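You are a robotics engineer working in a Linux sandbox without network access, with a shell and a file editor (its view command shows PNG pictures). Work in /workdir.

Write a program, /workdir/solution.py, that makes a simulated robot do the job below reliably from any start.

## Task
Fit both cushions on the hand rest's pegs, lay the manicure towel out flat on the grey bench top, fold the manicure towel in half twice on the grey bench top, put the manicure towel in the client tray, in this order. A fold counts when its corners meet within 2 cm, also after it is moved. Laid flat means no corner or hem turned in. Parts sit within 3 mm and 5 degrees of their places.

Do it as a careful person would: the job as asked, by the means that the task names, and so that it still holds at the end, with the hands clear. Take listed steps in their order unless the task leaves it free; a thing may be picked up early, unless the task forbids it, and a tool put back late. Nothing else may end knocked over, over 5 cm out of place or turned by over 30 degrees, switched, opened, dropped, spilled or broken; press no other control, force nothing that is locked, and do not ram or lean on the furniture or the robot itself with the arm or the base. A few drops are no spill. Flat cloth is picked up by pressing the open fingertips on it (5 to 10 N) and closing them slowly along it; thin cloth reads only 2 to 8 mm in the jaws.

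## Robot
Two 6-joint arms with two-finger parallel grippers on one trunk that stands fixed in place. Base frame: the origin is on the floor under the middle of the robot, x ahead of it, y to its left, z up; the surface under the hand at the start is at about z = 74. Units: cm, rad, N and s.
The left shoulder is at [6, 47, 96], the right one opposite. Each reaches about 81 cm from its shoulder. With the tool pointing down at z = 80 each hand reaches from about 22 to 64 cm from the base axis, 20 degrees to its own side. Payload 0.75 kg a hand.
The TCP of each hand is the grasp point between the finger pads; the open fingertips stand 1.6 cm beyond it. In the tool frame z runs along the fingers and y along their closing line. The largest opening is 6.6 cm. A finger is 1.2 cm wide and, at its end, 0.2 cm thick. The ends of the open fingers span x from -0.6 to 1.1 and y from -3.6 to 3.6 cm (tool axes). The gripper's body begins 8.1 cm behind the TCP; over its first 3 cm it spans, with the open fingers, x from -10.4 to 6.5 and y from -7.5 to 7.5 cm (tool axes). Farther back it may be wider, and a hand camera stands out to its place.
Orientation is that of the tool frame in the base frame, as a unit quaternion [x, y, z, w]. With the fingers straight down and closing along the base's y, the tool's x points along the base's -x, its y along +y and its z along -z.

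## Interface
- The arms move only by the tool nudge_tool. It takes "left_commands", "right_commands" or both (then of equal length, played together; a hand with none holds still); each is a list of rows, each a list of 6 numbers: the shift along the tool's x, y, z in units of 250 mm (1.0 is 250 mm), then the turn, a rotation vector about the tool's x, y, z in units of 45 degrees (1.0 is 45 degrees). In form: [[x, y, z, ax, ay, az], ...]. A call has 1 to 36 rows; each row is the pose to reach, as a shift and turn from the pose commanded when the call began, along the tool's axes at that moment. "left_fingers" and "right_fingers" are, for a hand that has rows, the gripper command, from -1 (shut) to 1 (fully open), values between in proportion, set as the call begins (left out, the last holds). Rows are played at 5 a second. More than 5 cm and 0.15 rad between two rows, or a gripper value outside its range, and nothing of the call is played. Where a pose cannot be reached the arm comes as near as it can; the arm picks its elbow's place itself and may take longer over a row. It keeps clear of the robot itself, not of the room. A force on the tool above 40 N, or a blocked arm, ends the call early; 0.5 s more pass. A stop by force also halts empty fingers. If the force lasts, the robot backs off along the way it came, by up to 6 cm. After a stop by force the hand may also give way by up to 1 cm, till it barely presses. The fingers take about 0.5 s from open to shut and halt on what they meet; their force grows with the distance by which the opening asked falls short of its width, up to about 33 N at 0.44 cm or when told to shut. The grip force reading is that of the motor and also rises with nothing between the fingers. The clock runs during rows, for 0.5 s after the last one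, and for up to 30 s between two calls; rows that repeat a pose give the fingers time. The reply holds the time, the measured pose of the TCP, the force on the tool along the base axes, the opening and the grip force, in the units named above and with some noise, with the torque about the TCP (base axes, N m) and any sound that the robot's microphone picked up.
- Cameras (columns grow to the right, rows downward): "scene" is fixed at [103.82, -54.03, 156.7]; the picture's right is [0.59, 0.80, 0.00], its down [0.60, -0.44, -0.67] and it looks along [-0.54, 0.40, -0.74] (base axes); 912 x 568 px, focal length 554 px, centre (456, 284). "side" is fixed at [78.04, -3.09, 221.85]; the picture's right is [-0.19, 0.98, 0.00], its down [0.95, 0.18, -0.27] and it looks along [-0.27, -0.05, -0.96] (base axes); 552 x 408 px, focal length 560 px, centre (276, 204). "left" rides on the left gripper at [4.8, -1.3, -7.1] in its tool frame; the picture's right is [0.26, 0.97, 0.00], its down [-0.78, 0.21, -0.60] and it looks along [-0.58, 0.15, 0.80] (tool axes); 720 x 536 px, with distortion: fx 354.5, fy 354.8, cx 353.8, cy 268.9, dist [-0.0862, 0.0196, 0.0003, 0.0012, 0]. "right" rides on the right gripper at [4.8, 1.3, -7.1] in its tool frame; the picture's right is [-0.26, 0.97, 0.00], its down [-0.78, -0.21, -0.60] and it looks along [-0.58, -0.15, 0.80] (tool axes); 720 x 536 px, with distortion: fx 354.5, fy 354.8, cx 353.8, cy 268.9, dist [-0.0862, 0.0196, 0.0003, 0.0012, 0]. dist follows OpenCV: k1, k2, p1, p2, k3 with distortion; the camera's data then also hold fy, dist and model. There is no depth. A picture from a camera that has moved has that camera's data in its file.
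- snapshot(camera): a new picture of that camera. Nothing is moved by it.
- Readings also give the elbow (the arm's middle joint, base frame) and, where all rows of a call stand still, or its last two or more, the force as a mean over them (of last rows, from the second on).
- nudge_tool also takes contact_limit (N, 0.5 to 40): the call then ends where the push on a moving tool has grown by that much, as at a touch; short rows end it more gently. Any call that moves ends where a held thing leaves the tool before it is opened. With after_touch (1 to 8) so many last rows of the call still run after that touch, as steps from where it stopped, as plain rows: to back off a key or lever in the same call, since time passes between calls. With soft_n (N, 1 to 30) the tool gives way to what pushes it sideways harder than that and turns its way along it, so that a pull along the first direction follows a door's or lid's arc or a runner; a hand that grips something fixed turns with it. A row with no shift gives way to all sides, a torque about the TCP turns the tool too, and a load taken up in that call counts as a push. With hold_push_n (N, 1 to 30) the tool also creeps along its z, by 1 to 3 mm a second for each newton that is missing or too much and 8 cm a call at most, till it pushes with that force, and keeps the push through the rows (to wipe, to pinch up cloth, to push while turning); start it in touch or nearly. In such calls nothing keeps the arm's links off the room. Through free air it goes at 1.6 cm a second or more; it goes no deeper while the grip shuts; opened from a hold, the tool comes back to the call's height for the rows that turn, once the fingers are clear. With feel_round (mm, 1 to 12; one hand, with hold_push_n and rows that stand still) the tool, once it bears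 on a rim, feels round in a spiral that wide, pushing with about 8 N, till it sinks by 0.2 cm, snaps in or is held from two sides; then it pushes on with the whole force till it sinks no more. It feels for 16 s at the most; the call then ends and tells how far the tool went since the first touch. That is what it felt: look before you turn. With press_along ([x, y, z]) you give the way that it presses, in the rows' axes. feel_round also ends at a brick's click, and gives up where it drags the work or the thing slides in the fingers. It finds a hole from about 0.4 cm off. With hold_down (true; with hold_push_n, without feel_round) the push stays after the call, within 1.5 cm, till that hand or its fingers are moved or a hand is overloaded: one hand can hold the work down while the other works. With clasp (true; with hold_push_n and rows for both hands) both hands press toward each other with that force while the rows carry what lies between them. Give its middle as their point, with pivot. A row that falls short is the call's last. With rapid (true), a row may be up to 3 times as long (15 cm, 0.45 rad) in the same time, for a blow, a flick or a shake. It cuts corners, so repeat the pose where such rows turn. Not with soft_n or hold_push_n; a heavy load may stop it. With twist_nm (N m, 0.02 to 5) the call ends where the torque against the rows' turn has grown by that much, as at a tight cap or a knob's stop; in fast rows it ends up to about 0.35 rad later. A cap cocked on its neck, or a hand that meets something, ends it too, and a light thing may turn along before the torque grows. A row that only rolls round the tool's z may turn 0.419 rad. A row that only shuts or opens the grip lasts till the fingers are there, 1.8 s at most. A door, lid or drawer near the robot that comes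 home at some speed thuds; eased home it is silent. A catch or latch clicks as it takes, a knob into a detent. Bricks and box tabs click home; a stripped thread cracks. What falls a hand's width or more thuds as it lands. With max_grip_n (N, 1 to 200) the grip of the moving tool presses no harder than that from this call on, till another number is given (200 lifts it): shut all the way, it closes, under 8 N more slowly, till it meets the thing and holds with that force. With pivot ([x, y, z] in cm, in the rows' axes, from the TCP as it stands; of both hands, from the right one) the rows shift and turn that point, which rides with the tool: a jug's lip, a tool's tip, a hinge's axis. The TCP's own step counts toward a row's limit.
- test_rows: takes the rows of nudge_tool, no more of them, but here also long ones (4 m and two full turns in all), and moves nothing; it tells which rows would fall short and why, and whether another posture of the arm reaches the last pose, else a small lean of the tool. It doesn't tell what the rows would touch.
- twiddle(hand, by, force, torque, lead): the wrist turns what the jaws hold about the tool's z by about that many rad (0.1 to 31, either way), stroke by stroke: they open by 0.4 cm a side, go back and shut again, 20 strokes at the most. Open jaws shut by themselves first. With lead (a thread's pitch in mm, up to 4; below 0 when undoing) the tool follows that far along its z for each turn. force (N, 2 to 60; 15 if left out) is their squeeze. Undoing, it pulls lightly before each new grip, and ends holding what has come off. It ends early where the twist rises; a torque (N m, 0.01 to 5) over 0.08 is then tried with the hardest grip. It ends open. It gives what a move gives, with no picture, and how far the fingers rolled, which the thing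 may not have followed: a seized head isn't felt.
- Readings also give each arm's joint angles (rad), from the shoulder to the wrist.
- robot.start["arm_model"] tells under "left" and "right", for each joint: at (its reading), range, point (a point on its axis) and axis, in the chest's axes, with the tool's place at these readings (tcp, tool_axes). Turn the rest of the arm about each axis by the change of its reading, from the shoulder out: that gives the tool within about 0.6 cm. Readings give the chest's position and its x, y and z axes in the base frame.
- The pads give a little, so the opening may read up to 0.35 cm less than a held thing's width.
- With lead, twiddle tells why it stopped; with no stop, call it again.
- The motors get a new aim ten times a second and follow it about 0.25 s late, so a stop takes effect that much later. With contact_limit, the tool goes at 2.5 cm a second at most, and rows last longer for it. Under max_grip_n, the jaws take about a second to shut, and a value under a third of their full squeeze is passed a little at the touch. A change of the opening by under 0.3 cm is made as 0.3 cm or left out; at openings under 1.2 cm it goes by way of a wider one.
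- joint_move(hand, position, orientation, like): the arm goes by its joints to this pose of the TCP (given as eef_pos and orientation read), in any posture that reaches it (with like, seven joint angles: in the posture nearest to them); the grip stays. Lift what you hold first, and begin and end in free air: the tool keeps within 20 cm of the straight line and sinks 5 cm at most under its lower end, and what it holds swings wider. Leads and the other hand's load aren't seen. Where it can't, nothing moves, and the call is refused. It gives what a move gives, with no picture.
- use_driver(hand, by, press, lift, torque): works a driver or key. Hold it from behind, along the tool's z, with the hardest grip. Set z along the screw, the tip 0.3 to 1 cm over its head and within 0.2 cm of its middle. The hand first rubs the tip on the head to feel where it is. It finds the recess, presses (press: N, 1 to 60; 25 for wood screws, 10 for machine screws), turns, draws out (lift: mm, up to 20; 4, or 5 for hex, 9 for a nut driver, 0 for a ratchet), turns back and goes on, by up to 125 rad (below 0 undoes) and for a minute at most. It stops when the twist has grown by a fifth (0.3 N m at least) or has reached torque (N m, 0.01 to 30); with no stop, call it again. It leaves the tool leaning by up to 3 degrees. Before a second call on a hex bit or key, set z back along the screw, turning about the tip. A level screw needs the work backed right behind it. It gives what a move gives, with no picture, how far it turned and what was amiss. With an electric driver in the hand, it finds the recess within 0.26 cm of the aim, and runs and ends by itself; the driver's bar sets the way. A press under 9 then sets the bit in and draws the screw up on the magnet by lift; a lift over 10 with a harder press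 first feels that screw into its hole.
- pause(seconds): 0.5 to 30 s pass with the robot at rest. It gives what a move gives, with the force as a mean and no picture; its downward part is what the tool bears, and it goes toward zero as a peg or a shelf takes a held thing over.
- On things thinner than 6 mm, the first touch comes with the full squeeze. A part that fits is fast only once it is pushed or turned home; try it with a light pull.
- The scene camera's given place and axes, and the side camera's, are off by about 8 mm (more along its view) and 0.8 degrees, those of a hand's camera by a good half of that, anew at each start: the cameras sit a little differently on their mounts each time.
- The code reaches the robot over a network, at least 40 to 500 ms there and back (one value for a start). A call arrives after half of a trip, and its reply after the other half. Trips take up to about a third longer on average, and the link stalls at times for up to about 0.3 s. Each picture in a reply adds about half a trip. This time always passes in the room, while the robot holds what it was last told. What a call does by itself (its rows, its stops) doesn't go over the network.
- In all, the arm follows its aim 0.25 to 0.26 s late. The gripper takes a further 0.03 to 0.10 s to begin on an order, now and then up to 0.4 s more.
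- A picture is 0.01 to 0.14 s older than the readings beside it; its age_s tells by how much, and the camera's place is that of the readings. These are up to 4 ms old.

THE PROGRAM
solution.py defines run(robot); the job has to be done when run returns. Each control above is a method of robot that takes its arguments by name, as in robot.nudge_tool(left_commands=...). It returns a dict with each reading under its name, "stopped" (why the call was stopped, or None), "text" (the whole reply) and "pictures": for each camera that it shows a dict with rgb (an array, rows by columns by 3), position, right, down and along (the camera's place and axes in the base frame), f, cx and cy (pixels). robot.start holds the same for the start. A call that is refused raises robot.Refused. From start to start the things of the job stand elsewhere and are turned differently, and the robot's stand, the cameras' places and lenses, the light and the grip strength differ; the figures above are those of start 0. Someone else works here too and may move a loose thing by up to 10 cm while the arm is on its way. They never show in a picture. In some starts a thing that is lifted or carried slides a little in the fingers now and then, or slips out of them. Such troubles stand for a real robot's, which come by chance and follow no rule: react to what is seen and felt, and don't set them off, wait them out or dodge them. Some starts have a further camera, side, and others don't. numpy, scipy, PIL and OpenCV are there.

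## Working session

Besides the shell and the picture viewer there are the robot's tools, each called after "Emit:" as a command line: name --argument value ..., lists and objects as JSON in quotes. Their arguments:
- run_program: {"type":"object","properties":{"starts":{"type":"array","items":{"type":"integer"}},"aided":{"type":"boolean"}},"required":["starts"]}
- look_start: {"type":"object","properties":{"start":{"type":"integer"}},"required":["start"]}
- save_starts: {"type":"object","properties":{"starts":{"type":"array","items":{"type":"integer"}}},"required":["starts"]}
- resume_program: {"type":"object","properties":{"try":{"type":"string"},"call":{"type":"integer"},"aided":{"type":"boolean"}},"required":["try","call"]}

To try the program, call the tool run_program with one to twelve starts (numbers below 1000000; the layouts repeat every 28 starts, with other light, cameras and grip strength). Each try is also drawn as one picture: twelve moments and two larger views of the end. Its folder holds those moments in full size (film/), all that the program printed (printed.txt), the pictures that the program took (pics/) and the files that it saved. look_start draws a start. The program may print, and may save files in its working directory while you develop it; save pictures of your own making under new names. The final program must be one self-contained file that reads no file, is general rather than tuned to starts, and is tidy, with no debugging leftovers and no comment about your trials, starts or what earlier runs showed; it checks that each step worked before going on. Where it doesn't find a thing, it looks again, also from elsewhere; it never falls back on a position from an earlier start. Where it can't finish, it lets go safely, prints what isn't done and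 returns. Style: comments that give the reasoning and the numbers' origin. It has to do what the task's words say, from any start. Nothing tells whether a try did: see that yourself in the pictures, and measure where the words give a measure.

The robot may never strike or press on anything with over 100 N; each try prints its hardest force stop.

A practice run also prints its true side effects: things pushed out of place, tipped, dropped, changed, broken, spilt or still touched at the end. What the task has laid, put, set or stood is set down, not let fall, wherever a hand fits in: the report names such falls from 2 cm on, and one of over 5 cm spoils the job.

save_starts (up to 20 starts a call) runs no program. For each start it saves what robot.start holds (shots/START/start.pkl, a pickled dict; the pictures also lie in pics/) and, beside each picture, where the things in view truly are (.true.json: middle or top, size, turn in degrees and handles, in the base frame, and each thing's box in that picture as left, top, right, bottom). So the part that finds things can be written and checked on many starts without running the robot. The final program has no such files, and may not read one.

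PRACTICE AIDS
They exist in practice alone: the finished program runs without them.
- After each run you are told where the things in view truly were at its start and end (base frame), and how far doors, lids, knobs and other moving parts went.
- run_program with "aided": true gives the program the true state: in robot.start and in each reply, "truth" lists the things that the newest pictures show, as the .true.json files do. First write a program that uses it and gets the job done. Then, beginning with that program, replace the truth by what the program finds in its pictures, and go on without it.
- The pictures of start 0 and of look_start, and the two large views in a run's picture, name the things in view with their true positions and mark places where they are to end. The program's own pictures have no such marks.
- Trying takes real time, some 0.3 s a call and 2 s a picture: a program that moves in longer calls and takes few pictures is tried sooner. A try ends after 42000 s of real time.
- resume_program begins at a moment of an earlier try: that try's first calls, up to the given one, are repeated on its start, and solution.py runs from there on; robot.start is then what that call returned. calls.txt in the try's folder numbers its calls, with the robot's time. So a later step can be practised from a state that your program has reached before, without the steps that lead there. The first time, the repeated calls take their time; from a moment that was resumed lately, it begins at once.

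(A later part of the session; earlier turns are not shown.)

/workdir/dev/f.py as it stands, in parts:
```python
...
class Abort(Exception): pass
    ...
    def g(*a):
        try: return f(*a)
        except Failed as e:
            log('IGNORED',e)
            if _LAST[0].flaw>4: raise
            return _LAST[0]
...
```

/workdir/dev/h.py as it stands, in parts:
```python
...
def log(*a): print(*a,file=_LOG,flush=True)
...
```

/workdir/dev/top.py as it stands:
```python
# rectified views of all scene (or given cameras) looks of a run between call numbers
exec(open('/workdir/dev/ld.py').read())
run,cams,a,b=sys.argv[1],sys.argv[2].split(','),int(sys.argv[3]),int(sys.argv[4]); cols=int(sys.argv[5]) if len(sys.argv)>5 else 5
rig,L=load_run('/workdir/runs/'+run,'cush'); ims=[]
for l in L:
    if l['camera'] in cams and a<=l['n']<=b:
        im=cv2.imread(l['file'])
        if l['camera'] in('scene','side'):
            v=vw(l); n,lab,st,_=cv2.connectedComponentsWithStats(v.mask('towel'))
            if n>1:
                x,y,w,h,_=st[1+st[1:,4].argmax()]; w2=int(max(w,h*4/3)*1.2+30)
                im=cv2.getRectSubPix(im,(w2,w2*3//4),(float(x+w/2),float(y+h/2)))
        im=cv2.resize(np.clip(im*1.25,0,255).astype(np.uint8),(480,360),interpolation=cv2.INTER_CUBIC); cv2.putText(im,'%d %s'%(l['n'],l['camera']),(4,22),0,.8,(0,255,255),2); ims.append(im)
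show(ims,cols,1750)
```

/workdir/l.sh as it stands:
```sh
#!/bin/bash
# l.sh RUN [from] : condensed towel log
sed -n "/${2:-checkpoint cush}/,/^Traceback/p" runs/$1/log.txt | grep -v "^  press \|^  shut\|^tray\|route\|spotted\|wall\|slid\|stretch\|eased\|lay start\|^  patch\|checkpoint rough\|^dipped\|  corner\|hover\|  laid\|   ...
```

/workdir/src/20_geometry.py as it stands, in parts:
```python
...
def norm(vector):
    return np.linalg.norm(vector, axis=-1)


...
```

View /workdir/v/a.png

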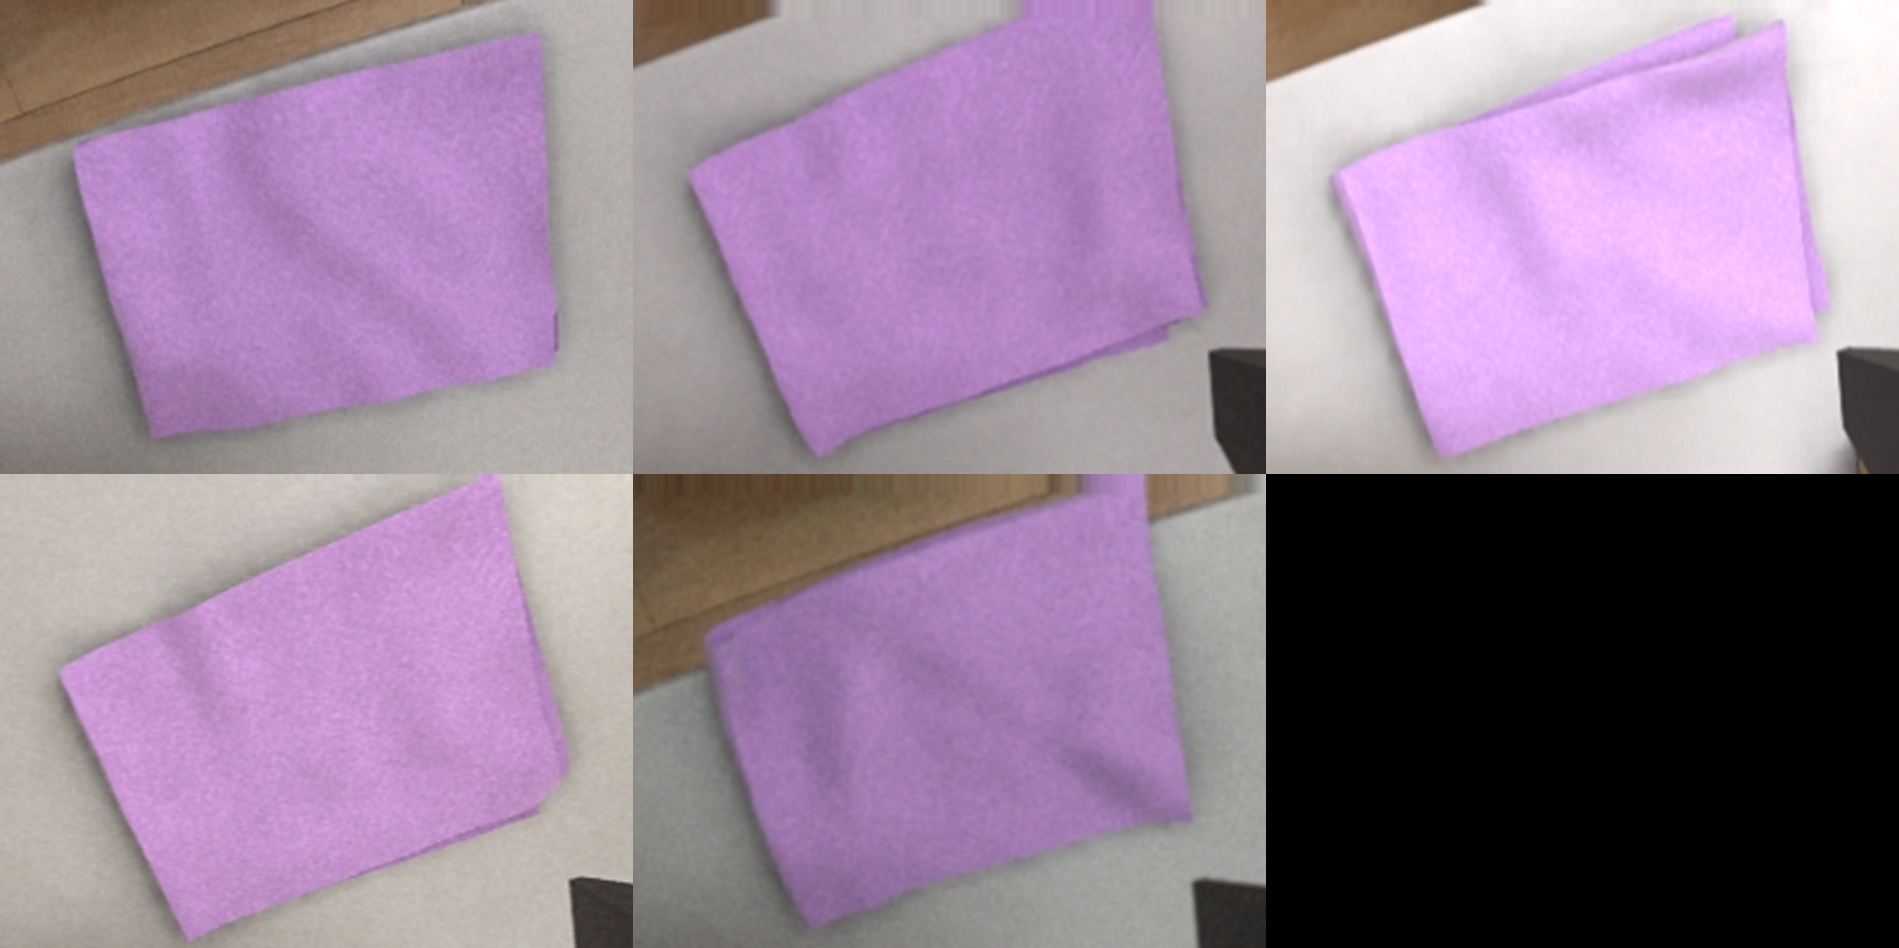

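```bash
cd /workdir && cat > dev/dd.py <<'E'
# corners in the packet's frame, relative to their mean: strip, packet, drawn
import re,sys,numpy as np
np.set_printoptions(precision=1,suppress=True,linewidth=200,formatter={'float':lambda x:'%5.1f'%x})
for run in sys.argv[1:]:
    yaw=0; print('==',run); order=None
    for l in open(f'/workdir/runs/{run}/log.txt'):
        m=re.match(r'  patch \[.*?\] (\S+) \[(.*?)\].*flaw (\S+)',l)
        if m: yaw=np.radians(float(m[1])); last=m[2]+' flaw '+m[3]
        if re.match(r'  shut',l): jaws=l.split('[')[-1].strip()
        k=l.split()[0] if l.split() else ''
        if k in('strip','packet','apex') and '|' in l:
            c=np.array([[float(x) for x in g.split()] for g in re.findall(r'\(([-\d. ]+)\)',l)])
            R=np.array([[np.cos(yaw),np.sin(yaw),0],[-np.sin(yaw),np.cos(yaw),0],[0,0,1]]); c=c@R.T
            if k=='strip':
                right=[i for i in range(4) if c[i,1]<c[:,1].mean()]
                order=None; c0=c; print('strip ',np.round(c[0]-c[3],1),np.round(c[1]-c[2],1),'right',right,last); continue
            d=c-np.r_[c[:,:2].mean(0),0]
            print('%-6s'%k,*d,'max %.2f'%max(np.linalg.norm(a-b) for a in c for b in c),jaws,last)
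E
python3 dev/dd.py 078_start0 078_start5 079_start4 079_start10 079_start28; cat src/75_room.py | sed -n 1,205p
```

```text
== 078_start0
strip  [ -0.5  -0.3   0.0] [ -0.2   0.0  -0.4] right [0, 3] 14.15 39.93 flaw 0.26
strip  [ -0.3  -0.2   0.0] [  0.0  -0.1  -0.4] right [0, 3] 13.98 39.15 flaw 0.78
packet [  0.1  -0.0   0.2] [ -0.5   0.4   0.3] [  0.0   0.3   0.8] [  0.4  -0.6   0.1] max 1.37 0.38, 0.38] 13.89 19.6  flaw 0.40
== 078_start5
strip  [  0.4  -0.1   0.1] [  0.3  -0.1  -0.1] right [0, 3] 13.95 39.73 flaw 0.58
packet [  0.8  -1.0   0.2] [ -0.2   0.5   0.8] [ -0.5   0.9   0.8] [  0.0  -0.4   0.3] max 2.36 0.31, 0.48] 14.09 19.96 flaw 0.48
apex   [  0.9  -0.9   0.2] [ -0.5   0.4   0.9] [ -0.5   0.9   0.8] [  0.1  -0.3   0.4] max 2.35 1.3] 14.09 19.96 flaw 0.57
packet [  0.8  -0.5   0.6] [ -0.6  -0.1   1.2] [ -0.5   0.7   1.2] [  0.3  -0.2   0.8] max 1.90 1.3] 13.99 18.98 flaw 1.08
== 079_start4
strip  [ -0.5  -0.1  -0.1] [  0.1   0.1  -0.6] right [0, 3] 13.87 39.92 flaw 0.50
packet [ -0.2  -0.2   0.2] [ -0.6   1.1   0.5] [  0.7   0.3   0.9] [  0.1  -1.2   0.2] max 2.45 0.39, 0.48] 14.27 19.95 flaw 0.74
apex   [ -0.2  -0.2   0.2] [ -0.6   1.1   0.5] [  0.5   0.3   0.8] [  0.3  -1.2   0.2] max 2.44 0.33] 14.28 19.95 flaw 0.43
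packet [  0.2  -0.4   0.6] [ -0.4   0.9   0.9] [ -0.2   0.5   1.3] [  0.5  -0.9   0.5] max 2.05 0.33] 13.68 19.57 flaw 0.79
== 079_start10
strip  [  0.4  -0.1   0.1] [  0.4  -0.4   0.0] right [0, 3] 13.97 40.09 flaw 0.39
packet [  0.8  -0.9   0.2] [ -0.2   0.3   0.1] [ -0.7   0.8   0.1] [  0.0  -0.2   0.1] max 2.34 0.45, 0.37] 14.   20.11 flaw 0.45
apex   [  1.0  -0.8   0.4] [ -0.5   0.0   0.4] [ -0.7   0.8   0.1] [  0.1  -0.0   0.3] max 2.36 0.62] 14.   20.11 flaw 0.60
packet [  1.4  -0.0   0.9] [ -0.8  -0.7   1.0] [ -1.3   0.5   0.7] [  0.7   0.2   0.8] max 2.73 0.62] 13.7  19.66 flaw 1.29
== 079_start28
strip  [ -0.7  -0.1   0.0] [ -0.2  -0.1  -0.6] right [0, 3] 14.11 39.92 flaw 0.42
packet [ -1.6  -0.4   0.1] [  0.6   0.2   1.3] [  0.9   0.8   1.9] [  0.1  -0.6   0.4] max 3.27 0.28, 0.3] 14.09 19.71 flaw 0.79
apex   [ -1.5  -0.2   0.1] [  0.6   0.2   1.3] [  0.8   0.7   2.0] [  0.2  -0.6   0.5] max 3.15 3.71] 14.1  19.71 flaw 1.06
packet [ -1.4   0.9   0.6] [  0.6  -0.4   0.8] [  0.6  -0.4   1.4] [  0.2  -0.1   0.8] max 2.50 3.71] 13.45 19.13 flaw 0.89
# ---------------------------------------------------------------- the tray and the free space

def rectangle(half, count):
    """Points along the four sides of a rectangle, short of its corners, and their outward normals."""
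    normals = np.array([[1.0, 0], [0, 1], [-1, 0], [0, -1]])[:, None]
    along = np.linspace(-0.8, 0.8, count)[:, None] * normals[..., ::-1]
    return (normals + along) * half, normals + 0 * along


def placed(place, points):
    """Points of a thing's own plan, put where it stands."""
    return points @ about_z(place[2])[:2, :2].T + place[:2]


def unplaced(place, points):
    return (points - place[:2]) @ about_z(place[2])[:2, :2]


def light_at(view, points, height):
    """The log brightness at places over the bench; nan where they are hidden or out of view."""
    heights = np.full(points.shape[:-1] + (1,), BENCH_Z + height)
    pixels, seen = view.pixels(np.concatenate([points, heights], -1))
    light = sample(view.brightness, pixels)
    return np.where(seen & (light > DARK), np.log(light + 1), np.nan)


def spot_tray(view):
    """The place where a rectangle of the tray's size is brighter inside on all sides, or None."""
    low, high = SEARCH_AREA[0] - 20, SEARCH_AREA[1] + 20
    xs, ys = np.arange(low[0], high[0], 0.5), np.arange(low[1], high[1], 0.5)
    light = light_at(view, grid(xs, ys).reshape(len(xs), len(ys), 2), TRAY_RIM / 2)
    middles = grid(*[np.arange(a, b) for a, b in zip(*SEARCH_AREA)])
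    rim, outward = rectangle(TRAY_HALF, 7)
    best = (0.3, None)  # the tray's inside is some 40 % brighter than the bench
    for yaw in np.radians(np.arange(0, 180, 6)):
        cells = [2 * (middles[:, None, None] + placed([0, 0, yaw], rim + by * outward) - low) + 0.5
                 for by in (-2.2, 1.5)]
        inside, outside = (light[tuple(np.moveaxis(c.astype(int), -1, 0))] for c in cells)
        sides = np.nan_to_num(np.clip(inside - outside, -0.4, 0.4)).mean(-1)
        scores = sides.mean(-1) + sides.min(-1)
        if scores.max() > best[0]:
            best = (scores.max(), np.r_[middles[scores.argmax()], yaw])
    return best[1]


def measure_tray(view, place):
    """The tray's place by its rim, seen from over it; None if the rim is not near `place`."""
    rim, outward = (a.reshape(-1, 2) for a in rectangle(TRAY_HALF, 25))
    values = {"tray": np.array(place)}
    for reach in (3.0, 1.2, 0.8):
        steps = np.arange(-reach, reach, 0.1)
        points = placed(values["tray"], rim[:, None] + steps[:, None] * outward[:, None])
        light = light_at(view, points, TRAY_RIM)
        fall = np.nan_to_num(light[:, :-4] - light[:, 4:])
        edge = points[np.arange(len(rim)), fall.argmax(1) + 2][fall.max(1) > 0.15]
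        if len(edge) < 35:
            return None

        def misfit(values, scale):
            return box_distance(unplaced(values["tray"], edge), TRAY_HALF)
        robust_fit([(["tray"], misfit)], values, {"tray": (place, PLACE_PRIOR)}, (reach / 2, 0.2))
    log("tray", values["tray"], len(edge), np.percentile(np.abs(misfit(values, 1)), [50, 75]))  # DEBUG
    return values["tray"] if np.median(np.abs(misfit(values, 1))) < 0.4 else None


def find_tray(rig, expected=None):
    """Spot the tray, unless its place is roughly known, and measure it from the right hand."""
    for place in chain([expected], map(spot_tray, views_from_anywhere(rig))):
        if place is None:
            continue
        middle = at_height(place, 0)
        heading = bearing(rig, "right", middle)
        rig.rise(["right"], 14)
        poses = (rig.gaze("right", middle + np.r_[ahead * direction(heading), 0], heading, lean, 40)
                 for ahead, lean in ((8, -0.25), (8, -0.1), (4, 0.05), (0, 0.2)))
        pose = max(poses, key=lambda pose: min(rig.arms["right"].ease(pose), 0.5) - (pose.p[0] < 22))
        rig.travel({"right": pose}, grips={"right": MAX_OPENING})
        close = rig.look("right")
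        for guess in (spot_tray(close), place):
            measured = None if guess is None else measure_tray(close, guess)
            if measured is not None:
                return measured
    raise Failed("the tray is not to be seen")


def find_bench_edge(rig):
    """x of the bench's near edge: where the floor, or the robot, gives way to plain grey."""
    xs, ys = np.arange(8, 50, 0.25), np.arange(-30, 31, 2)
    for view in views_from_anywhere(rig):
        pixels, seen = view.pixels(grid(xs, ys, [BENCH_Z]))
        red, blue, light = (sample(a, pixels) for a in (view.red, view.blue, view.brightness))
        grey = seen & (np.abs(red) < 0.06) & (np.abs(blue) < 0.09) & (light > DARK)
        grey &= light > 0.65 * np.median(light[grey]) if grey.any() else False
        grey, seen = (a.reshape(len(xs), len(ys)) for a in (grey, seen))
        step = np.where(grey, 1, -1.0 * seen).mean(1)
        rise = np.correlate(step, np.repeat([-1, 1], 12) / 24, "valid")
        if rise.max() > 0.35:
            return xs[rise.argmax() + 12]
    raise Failed("the bench's edge is not to be seen")


class Room:
    """Where on the bench the towel is worked on, and where the tray is and belongs."""

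    def __init__(self, rig):
        self.edge = find_bench_edge(rig)
        self.rest = placed(rig.values["rest"], grid([-1, 1], [-1, 1]) * REST_HALF).min(0)
        rest_x, rest_y = self.rest  # its near right corner
        # The spread towel lies lengthwise near the edge, 1.5 cm short of the rest.  Nearer to
        # the robot than x = 24 the hands cannot work.
        self.sheet = np.array([max(self.edge + 2.5, 24), min(rest_y - TOWEL_LONG / 2 - 1.5, -4)])
        # The towel is trailed along the lane between the edge and the rest.  The bench goes on
        # for 39 cm from the rest's right end.
        self.lane = max((self.edge + rest_x) / 2, self.edge + 6, 28)
        self.lane_end = min(rest_y + 35, 45)
        # The tray stands clear of the towel, turned the way that the folded towel arrives.
        self.tray_aside = np.array([max(self.edge + 18, 49), self.sheet[1] - 41, np.radians(-30)])
        self.tray_home = self.tray = None


def tray_change(tray, goal):
    return np.r_[goal[:2] - tray[:2], wrap(goal[2] - tray[2], np.pi)]


def locate_tray(rig, room, expected=None):
    """Measure the tray.  Where somebody else has shifted it, its home shifts with it."""
    tray = find_tray(rig, expected)
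    if room.tray_home is None:
        room.tray_home = tray
    elif room.tray is not None and norm(tray[:2] - room.tray[:2]) > 2:
        room.tray_home = room.tray_home + tray_change(room.tray, tray)
    room.tray = tray


def twist_in_jaws(change, yaw, point):
    """The torque about a point of the tray that sliding it takes, per unit of friction."""
    floor = grid(np.linspace(-0.85, 0.85, 7), np.linspace(-0.8, 0.8, 5)) * TRAY_HALF
    slip = unit(change[:2] @ about_z(yaw)[:2, :2] + change[2] * floor[:, ::-1] * [-1, 1])
    lever = floor - point
    return abs((lever[:, 0] * slip[:, 1] - lever[:, 1] * slip[:, 0]).mean())


def tray_route(rig, tray, goal, cloth):
    """The right hand's poses that slide the tray to a goal, holding it by a wall.

    The jaws pass on little torque, so the grip is chosen where a plain pull does most of the
    turning.  It keeps off `cloth`, the outline of a towel in the tray's own plan.
    """
    arm, options = rig.arms["right"], []
    change = tray_change(tray, goal)
    places = tray + np.linspace(0, 1, 9)[:, None] * change
    for rim, outward in zip(*(a.reshape(-1, 2) for a in rectangle(TRAY_HALF, 5))):
        twist = np.mean([twist_in_jaws(change, place[2], rim) for place in places[::4]])
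        ahead = placed([0, 0, places[4, 2]], rim) @ unit(change[:2])
        gap = norm(cloth - (rim - 1.5 * outward)).min(initial=2.0)
        for turn in (-np.pi / 2, np.pi / 2):
            grip = tip_pose(np.r_[rim - 0.3 * outward, TRAY_FLOOR + 0.7],
                            tool_axes(angle_of(outward) + turn))
            route = [flat_pose(place) @ grip for place in places]
            rolls = [arm.joints(pose)[5] for pose in route]
            ease = min(min(arm.ease(pose), arm.ease(pose.shifted(6 * UP)), (pose.p[0] - 24) / 4)
                       for pose in route)
            score = min(ease, 0.5) - 0.08 * twist + 0.01 * ahead + gap - 0.03 * np.abs(rolls).max()
            options.append((score - 9 * (ease < 0 or np.abs(np.diff(rolls)).max() > 1), route))
            options[-1] += (rim, twist)  # DEBUG
    score, route = max(options, key=lambda option: option[0])[:2]
    log("  route", score, max(options, key=lambda option: option[0])[2:], change)  # DEBUG
    if score < -5:
        raise Failed("the tray is out of reach")
    return route


def slide_tray(rig, room, goal, cloth):
    """Take the tray by a wall and slide it over the bench, unless it is no longer there."""
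    route = tray_route(rig, room.tray, goal, cloth)
    rig.rise(["right"], 10)
    rig.travel({"right": route[0].shifted(6 * UP)}, grips={"right": 2.8}, max_grip_n=33)
    rig.settle("right", route[0].shifted(2 * UP), 0.25)
    spotted = spot_tray(rig.look("scene"))
    log("  spotted", spotted)  # DEBUG
    if spotted is not None and 3.5 < norm(spotted[:2] - room.tray[:2]) < 12:
        locate_tray(rig, room, spotted)
        return
    rig.move("right", route[0], speed=1.0)
    rig.grip("right", 0)
    log("  wall", rig.arms["right"].opening)  # DEBUG
    if rig.arms["right"].opening > 0.05:
        room.tray = None
        rig.move("right", *route[1:], speed=1.5)
        log("  slid", rig.pose("right").p - route[-1].p, np.degrees(rotvec(rig.pose("right").R @ route[-1].R.T)), rig.arms["right"].opening)  # DEBUG
    rig.grip("right", 2.6)
    locate_tray(rig, room, goal if room.tray is None else None)


def move_tray(rig, room, goal, within, cloth=np.zeros((0, 2))):
    """Slide the tray until it is within some cm and 10 degrees of what `goal()` gives."""
    locate_tray(rig, room, room.tray)
    for _ in range(6):
        off = tray_change(room.tray, goal())
        if norm(off[:2]) < within and abs(off[2]) < np.radians(10):
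            return
        slide_tray(rig, room, goal(), cloth)
    raise Failed("the tray does not slide to where it should")
```

```bash
cd /workdir && ./l.sh 079_start7 "checkpoint cush" 175; python3 dev/top.py 079_start7 scene 200 700 6
```

```text
== checkpoint cush call 121
heap right [ 37. -23.]
fetched n144 t198 j 6.59 6.59 | (31.1 6.6 0.2) (23.0 -3.3 1.1) (37.3 5.8 0.1) (36.4 1.0 0.3) open 0.22 top 5.3 D 7.71 16.98 12.82 4.89 6.25 14.10
heap left [30.  7.]
hang 17.8 n163 t233 j 0.30 6.59 | (31.0 -3.5 16.1) (22.4 -10.2 17.7) (34.2 -12.4 14.9) (30.7 -12.1 19.3) open 0.14 top 36.1 D 9.18 12.33 11.02 5.63 9.53 8.66
dip 0 [33.28 -2.53] 17.8
 tip left [33.66  3.61] -81
hang 39.1 n202 t300 j 0.26 6.55 | (30.7 -10.5 10.0) (36.8 -8.5 31.1) (29.6 -2.1 48.5) (32.0 -2.8 17.9) open 0.11 top 52.0
dip 1 [34.21 -6.95] 39.1
 tip right [34.3  -6.65] -100
== checkpoint diag call 216
  up 42.3 n225 t340 j 0.26 0.33 | (31.8 -28.6 39.2) (32.9 1.7 16.9) (31.3 18.4 37.2) (31.2 -16.6 19.9) open 0.14 top 39.5
  flaps scene [(([19.04,  8.43]), 24), (([ 16.54, -10.96]), -29)]
== checkpoint M call 235
  hem right [-5.13 -1.86] 118 0.008 0.72
  hem left [-5.13 -1.86] -118 0.015 -0.18
upper left
 tip left [46.47  8.81] 14
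adjacent n252 t389 j 0.18 0.33 | (26.1 -20.1 3.2) (45.5 9.3 1.0) (25.2 24.1 0.7) (42.5 -9.8 0.1) open 0.49 top 3.6
  up 32.1 n258 t398 j 0.18 0.33 | (33.6 -23.7 38.2) (32.9 11.8 34.0) (32.5 13.6 15.6) (29.1 -22.5 16.8) open 0.15 top 38.6
sheet None n273 t422 j 6.59 6.59 | (45.6 -26.4 0.6) (50.7 8.5 0.1) (23.7 12.1 0.3) (26.8 -27.3 0.3) open 0.81 top 3.0
  hem 39.9 True
  pinched n293 t452 j 0.22 0.22 | (46.3 -26.6 0.2) (49.3 9.9 0.1) (26.3 11.9 0.1) (29.0 -27.1 0.1) open 0.75 top 2.9
  up n299 t460 j 0.22 0.22 | (33.9 -24.7 5.9) (35.3 13.6 5.5) (34.4 14.4 26.8) (34.8 -25.5 26.1) open 0.08 top 29.7
sheet None n318 t488 j 6.59 6.59 | (46.1 -24.9 0.1) (45.8 13.8 0.1) (22.6 14.5 0.3) (23.0 -25.1 0.2) open 0.91 top 1.5
  hem 40.2 True
  pinched n335 t514 j 0.26 0.26 | (44.6 -25.1 0.1) (44.4 13.9 0.1) (25.0 14.3 0.1) (25.3 -25.4 0.1) open 0.79 top 1.8
  up n340 t522 j 0.26 0.26 | (33.8 -25.4 5.9) (34.3 13.2 5.3) (34.6 13.9 26.4) (35.0 -26.0 26.0) open 0.07 top 29.4
sheet None n359 t549 j 6.55 6.59 | (45.5 -25.6 0.1) (46.0 13.3 0.1) (22.4 14.0 0.4) (22.4 -25.7 0.2) open 0.93 top 1.4
  hem 40.2 True
  pinched n380 t580 j 0.22 0.22 | (42.7 -26.7 0.1) (44.1 12.5 0.1) (24.8 13.8 0.1) (25.0 -25.9 0.3) open 0.78 top 1.8
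  up n385 t587 j 0.22 0.22 | (34.1 -26.5 8.5) (34.2 12.0 5.4) (34.7 14.3 25.9) (32.7 -24.4 26.6) open 0.13 top 29.1
sheet None n404 t614 j 6.59 6.59 | (39.3 -28.5 0.1) (46.0 10.1 0.1) (22.7 14.2 0.5) (18.8 -24.7 0.3) open 0.89 top 1.9
  hem 39.4 True
  pinched n424 t644 j 0.93 0.26 | (37.0 -28.1 0.1) (44.0 10.7 0.1) (25.8 13.4 0.0) (19.6 -24.8 0.4) open 0.74 top 2.5
  up n430 t653 j 0.30 0.22 | (31.1 -25.3 9.6) (33.9 12.9 6.6) (35.3 14.2 27.1) (33.1 -25.2 25.1) open 0.11 top 30.2
sheet None n449 t680 j 6.59 6.59 | (44.4 -26.0 0.1) (46.5 13.0 0.1) (23.0 14.3 0.1) (21.3 -24.4 0.3) open 0.9 top 1.2
  hem 39.3 True
  pinched n470 t711 j 0.22 0.26 | (42.3 -26.2 0.1) (44.5 12.9 0.1) (25.2 14.0 0.1) (22.6 -24.5 0.3) open 0.83 top 1.8
  up n476 t719 j 0.22 0.26 | (33.8 -25.9 8.1) (34.1 12.5 5.8) (34.2 14.5 26.3) (34.4 -25.2 24.7) open 0.08 top 29.2
sheet None n495 t747 j 6.59 6.55 | (43.9 -25.9 0.1) (46.4 13.0 0.1) (22.7 14.2 0.1) (21.4 -22.5 0.3) open 0.83 top 3.1
  hem 37.3 False
  pinched n513 t775 j 0.26 0.22 | (41.4 -26.2 0.1) (44.2 12.9 0.1) (24.9 14.0 0.1) (23.1 -20.9 0.2) open 0.75 top 3.3
  up 34.6 n519 t784 j 0.26 0.22 | (30.3 -27.6 17.6) (30.5 10.9 13.8) (30.6 13.4 34.4) (31.9 -25.4 34.4) open 0.11 top 38.7
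Traceback (most recent call last):
```

View /workdir/v/a.png

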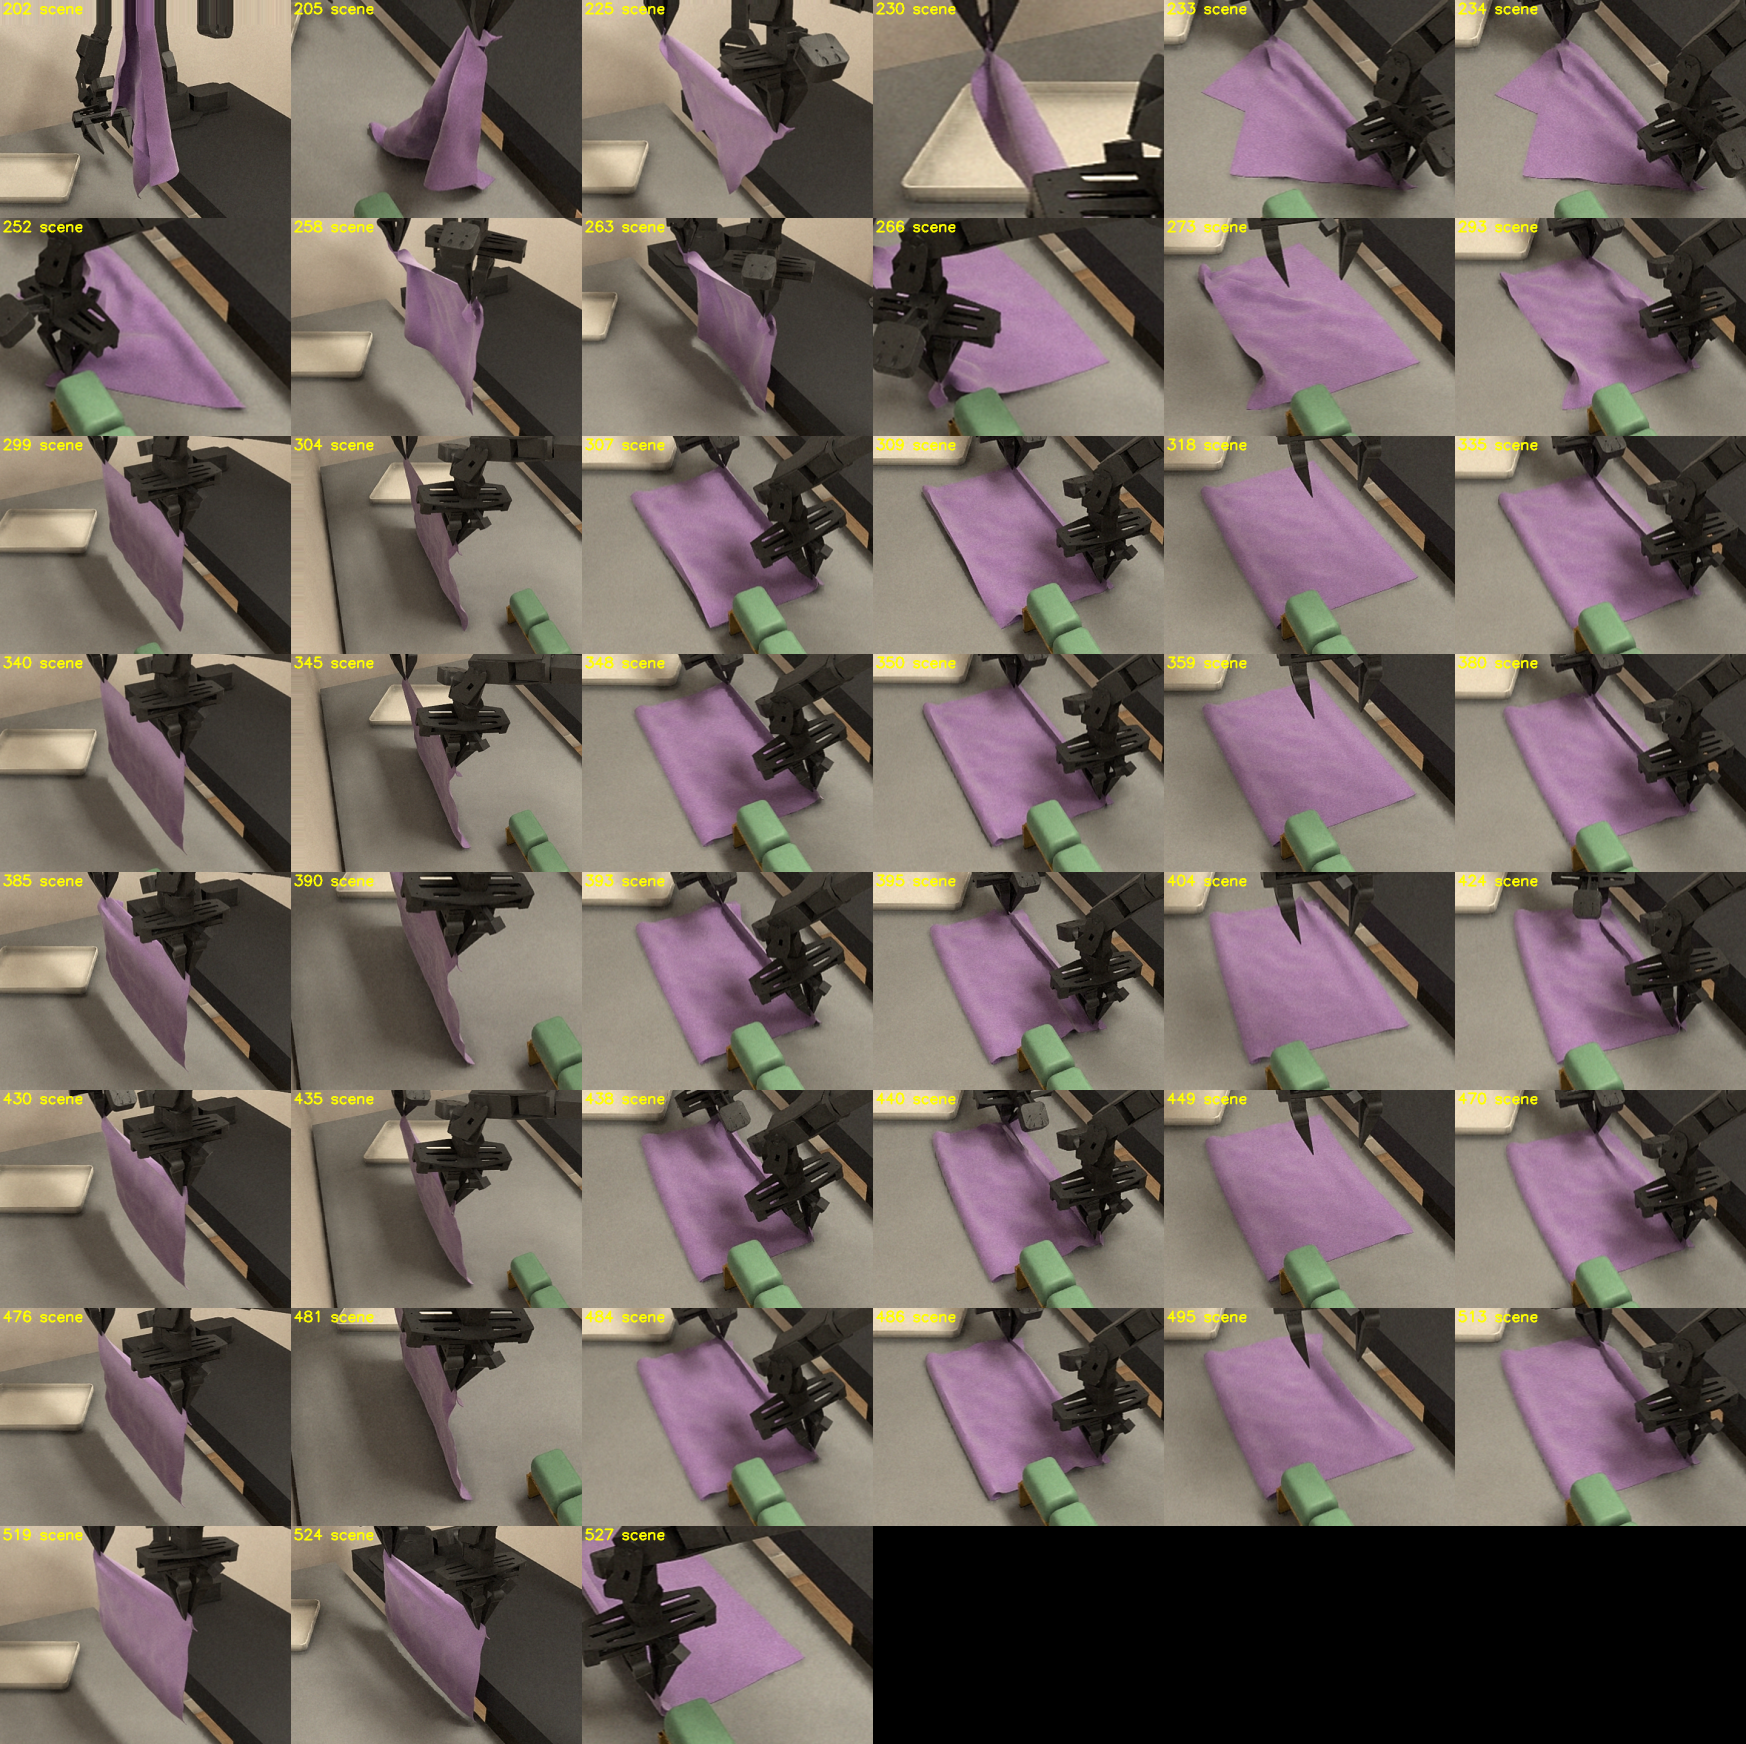

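```bash
cd /workdir && sed -n '/checkpoint M/,/n359/p' runs/079_start7/log.txt | grep -v "^  press \|^  shut\|stretch\|eased" | sed 's/np.float64//g; s/array//g; s/ w[0-9]* jaws/ j/' | cut -c1-170; echo; ./l.sh 079_start14 "checkpoint M" 160; python3 dev/top.py 079_start14 scene 250 700 6
```

```text
== checkpoint M call 235
  hem right [-5.13 -1.86] 118 0.008 0.72
  hem left [-5.13 -1.86] -118 0.015 -0.18
upper left
 tip left [46.47  8.81] 14
adjacent n252 t389 j 0.18 0.33 | (26.1 -20.1 3.2) (45.5 9.3 1.0) (25.2 24.1 0.7) (42.5 -9.8 0.1) open 0.49 top 3.6
  up 32.1 n258 t398 j 0.18 0.33 | (33.6 -23.7 38.2) (32.9 11.8 34.0) (32.5 13.6 15.6) (29.1 -22.5 16.8) open 0.15 top 38.6
  lay start n263 t407 j 0.18 0.33 | (23.5 -25.3 25.4) (22.8 10.2 20.4) (21.4 11.5 1.6) (17.5 -25.9 4.4) open 0.15 top 25.7
  laid n266 t411 j 0.18 0.30 | (46.6 -25.1 5.9) (46.7 10.2 1.4) (23.6 12.2 0.2) (27.0 -27.3 0.3) open 0.77 top 6.3
  patch [36.38 -7.75] -0.5 [24.04 38.16] 1182 [-2.54 -1.15 -0.04  1.13  2.97] flaw 2.90
sheet None n273 t422 j 6.59 6.59 | (45.6 -26.4 0.6) (50.7 8.5 0.1) (23.7 12.1 0.3) (26.8 -27.3 0.3) open 0.81 top 3.0
== checkpoint rough0 call 273
  patch [37.57 -8.69] -2.6 [27.6 39.8] 204 [-0.08 -0.06  0.    0.04  0.1 ] flaw 0.07
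  patch [38.67 -6.61] 6.8 [27.6 39.8] 197 [-0.09 -0.03  0.    0.03  0.04] flaw 0.04
  hem 39.9 True
  pinched n293 t452 j 0.22 0.22 | (46.3 -26.6 0.2) (49.3 9.9 0.1) (26.3 11.9 0.1) (29.0 -27.1 0.1) open 0.75 top 2.9
  up n299 t460 j 0.22 0.22 | (33.9 -24.7 5.9) (35.3 13.6 5.5) (34.4 14.4 26.8) (34.8 -25.5 26.1) open 0.08 top 29.7
  lay start n304 t470 j 0.22 0.22 | (54.7 -24.6 0.1) (56.1 13.7 0.1) (54.1 14.1 20.3) (54.9 -25.4 19.9) open 0.11 top 23.5
  laid n307 t474 j 0.22 0.22 | (50.1 -25.2 0.1) (46.4 13.4 0.1) (29.9 14.3 1.1) (30.6 -25.7 0.5) open 0.75 top 3.4
  down n309 t476 j 0.22 0.22 | (50.0 -25.1 0.1) (46.8 13.5 0.1) (30.9 14.3 0.1) (31.4 -25.7 0.1) open 0.74 top 2.0
  patch [36.13 -5.84] -0.1 [25.26 39.77] 1067 [-0.43 -0.31  0.03  0.23  0.34] flaw 0.40
sheet None n318 t488 j 6.59 6.59 | (46.1 -24.9 0.1) (45.8 13.8 0.1) (22.6 14.5 0.3) (23.0 -25.1 0.2) open 0.91 top 1.5
== checkpoint rough1 call 318
  patch [36.77 -5.92] -1.8 [27.6 39.8] 227 [-0.11 -0.08 -0.    0.07  0.12] flaw 0.10
  patch [37.5 -5.9] -0.1 [27.6 39.8] 191 [-0.03 -0.02 -0.    0.03  0.05] flaw 0.04
  hem 40.2 True
  pinched n335 t514 j 0.26 0.26 | (44.6 -25.1 0.1) (44.4 13.9 0.1) (25.0 14.3 0.1) (25.3 -25.4 0.1) open 0.79 top 1.8
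  up n340 t522 j 0.26 0.26 | (33.8 -25.4 5.9) (34.3 13.2 5.3) (34.6 13.9 26.4) (35.0 -26.0 26.0) open 0.07 top 29.4
  lay start n345 t531 j 0.26 0.26 | (54.2 -25.6 0.6) (54.3 13.1 0.1) (53.8 13.7 20.1) (54.9 -25.8 20.2) open 0.09 top 23.7
  laid n348 t535 j 0.26 0.26 | (50.3 -25.4 0.1) (49.9 13.6 0.1) (30.3 14.0 0.5) (30.9 -25.9 0.2) open 0.75 top 3.4
  down n350 t538 j 0.26 0.26 | (50.2 -25.3 0.1) (49.8 13.6 0.1) (30.7 14.1 0.1) (31.1 -25.8 0.1) open 0.77 top 2.0
  patch [35.79 -6.39] -1.0 [25.58 39.73] 1086 [-0.45 -0.36 -0.01  0.22  0.27] flaw 0.43
sheet None n359 t549 j 6.55 6.59 | (45.5 -25.6 0.1) (46.0 13.3 0.1) (22.4 14.0 0.4) (22.4 -25.7 0.2) open 0.93 top 1.4

== checkpoint M call 190
  hem right [-4.23  3.19] 116 0.043 0.69
  hem left [-4.23  3.19] -120 0.006 -0.22
upper right
 tip right [ 46.64 -15.67] -37
adjacent n206 t320 j 0.24 0.22 | (26.9 -28.2 0.9) (45.3 3.2 0.3) (28.5 19.0 0.4) (44.8 -14.7 0.1) open 0.56 top 2.8
  up 34.9 n212 t330 j 0.23 0.22 | (34.2 -24.0 13.3) (33.1 14.4 15.9) (34.7 13.7 34.8) (34.9 -23.7 34.9) open 0.14 top 37.3
sheet None n227 t354 j 6.60 6.58 | (24.7 -26.5 0.5) (25.6 12.8 0.1) (48.9 12.5 0.1) (48.3 -24.1 0.1) open 0.84 top 3.1
  hem 39.9 True
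  pinched n250 t386 j 0.25 0.25 | (27.9 -26.9 0.0) (27.7 12.6 0.1) (51.1 12.3 0.4) (48.4 -25.0 0.1) open 0.86 top 2.3
  up n255 t393 j 0.24 0.24 | (36.1 -24.3 26.6) (35.6 15.4 25.8) (36.0 15.5 5.2) (36.1 -22.4 5.3) open 0.07 top 29.3
sheet [('right', (1.42))] n274 t420 j 6.60 6.60 | (23.7 -23.7 0.1) (23.5 15.8 0.1) (50.9 15.8 0.3) (49.3 -21.6 0.1) open 0.99 top 0.8
  pressed n288 t440 j 6.60 6.56 | (23.8 -23.7 0.1) (23.5 15.8 0.1) (50.9 15.8 0.3) (49.4 -21.5 0.1) open 1.0 top 0.7
sheet [('right', (1.36))] n294 t447 j 6.60 6.58 | (23.8 -23.7 0.1) (23.5 15.8 0.1) (50.9 15.8 0.3) (49.4 -21.5 0.1) open 1.0 top 0.7
  pressed n308 t467 j 6.60 6.58 | (24.0 -23.8 0.1) (23.4 15.7 0.1) (50.9 15.8 0.3) (49.7 -21.3 0.1) open 1.0 top 0.7
sheet [('right', (1.39))] n314 t474 j 6.60 6.60 | (24.0 -23.8 0.1) (23.4 15.7 0.1) (50.9 15.8 0.3) (49.7 -21.3 0.1) open 1.0 top 0.7
  hem 40.0 True
  pinched n335 t504 j 0.25 0.25 | (26.1 -24.2 0.1) (25.7 15.4 0.1) (49.2 15.7 0.3) (47.7 -22.0 0.1) open 0.88 top 1.8
  up n341 t512 j 0.24 0.24 | (35.1 -24.2 25.8) (35.4 15.6 25.8) (35.6 15.5 5.0) (35.6 -22.6 5.3) open 0.07 top 29.1
sheet [('right', (1.4))] n360 t540 j 6.60 6.60 | (23.1 -23.9 0.1) (23.5 15.6 0.1) (50.9 15.2 0.3) (49.1 -22.3 0.1) open 0.99 top 0.7
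  pressed n373 t559 j 6.60 6.58 | (23.1 -23.9 0.1) (23.5 15.6 0.1) (50.9 15.2 0.3) (49.0 -22.3 0.1) open 0.99 top 0.7
sheet [('right', (1.45))] n379 t566 j 6.60 6.58 | (23.2 -23.9 0.1) (23.5 15.6 0.1) (50.9 15.2 0.3) (49.0 -22.3 0.1) open 0.99 top 0.7
  pressed n392 t586 j 6.60 6.56 | (23.2 -23.9 0.1) (23.5 15.6 0.1) (50.9 15.2 0.3) (49.0 -22.4 0.1) open 0.99 top 0.7
sheet [('right', (1.43))] n398 t593 j 6.60 6.60 | (23.2 -23.9 0.1) (23.5 15.6 0.1) (50.9 15.2 0.3) (49.0 -22.4 0.1) open 0.99 top 0.7
  hem 40.2 True
  pinched n419 t623 j 0.25 0.28 | (25.1 -24.1 0.1) (25.7 15.4 0.1) (49.2 14.8 0.3) (46.9 -22.9 0.1) open 0.88 top 1.8
  up n425 t632 j 0.24 0.26 | (35.2 -24.3 25.7) (35.5 15.6 25.8) (35.9 15.5 5.0) (35.4 -22.8 5.2) open 0.07 top 29.1
sheet [('right', (1.39))] n444 t659 j 6.60 6.56 | (23.3 -24.2 0.1) (23.3 15.5 0.1) (50.9 15.2 0.3) (49.2 -22.3 0.1) open 0.99 top 0.6
  pressed n457 t679 j 6.60 6.60 | (23.3 -24.2 0.1) (23.3 15.5 0.1) (50.9 15.2 0.3) (49.2 -22.3 0.1) open 0.99 top 0.6
sheet [('right', (1.45))] n463 t686 j 6.60 6.60 | (23.3 -24.2 0.1) (23.3 15.5 0.1) (50.9 15.2 0.3) (48.9 -22.5 0.1) open 0.99 top 0.8
  pressed n476 t706 j 6.60 6.53 | (23.5 -24.3 0.1) (23.3 15.4 0.1) (50.9 15.2 0.3) (49.6 -22.2 0.1) open 1.0 top 0.6
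sheet [('right', (1.43))] n482 t713 j 6.60 6.56 | (23.6 -24.3 0.1) (23.3 15.4 0.1) (50.9 15.2 0.3) (49.4 -22.2 0.1) open 1.0 top 0.6
  hem 40.3 True
  pinched n504 t744 j 0.25 0.25 | (25.6 -23.8 0.0) (25.6 15.3 0.1) (49.2 15.4 0.2) (47.2 -22.4 0.1) open 0.91 top 1.8
  up n510 t752 j 0.24 0.24 | (35.2 -23.9 25.7) (35.5 16.0 26.1) (35.4 16.0 5.2) (35.3 -22.5 5.4) open 0.07 top 29.4
sheet [('right', (1.37))] n529 t780 j 6.60 6.60 | (23.3 -23.6 0.1) (23.4 16.1 0.1) (50.9 15.8 0.2) (49.3 -21.8 0.1) open 1.0 top 0.6
  pressed n544 t801 j 6.60 6.59 | (23.3 -23.6 0.1) (23.4 16.1 0.1) (50.9 15.8 0.2) (49.2 -21.9 0.1) open 0.99 top 0.6
Traceback (most recent call last):
```

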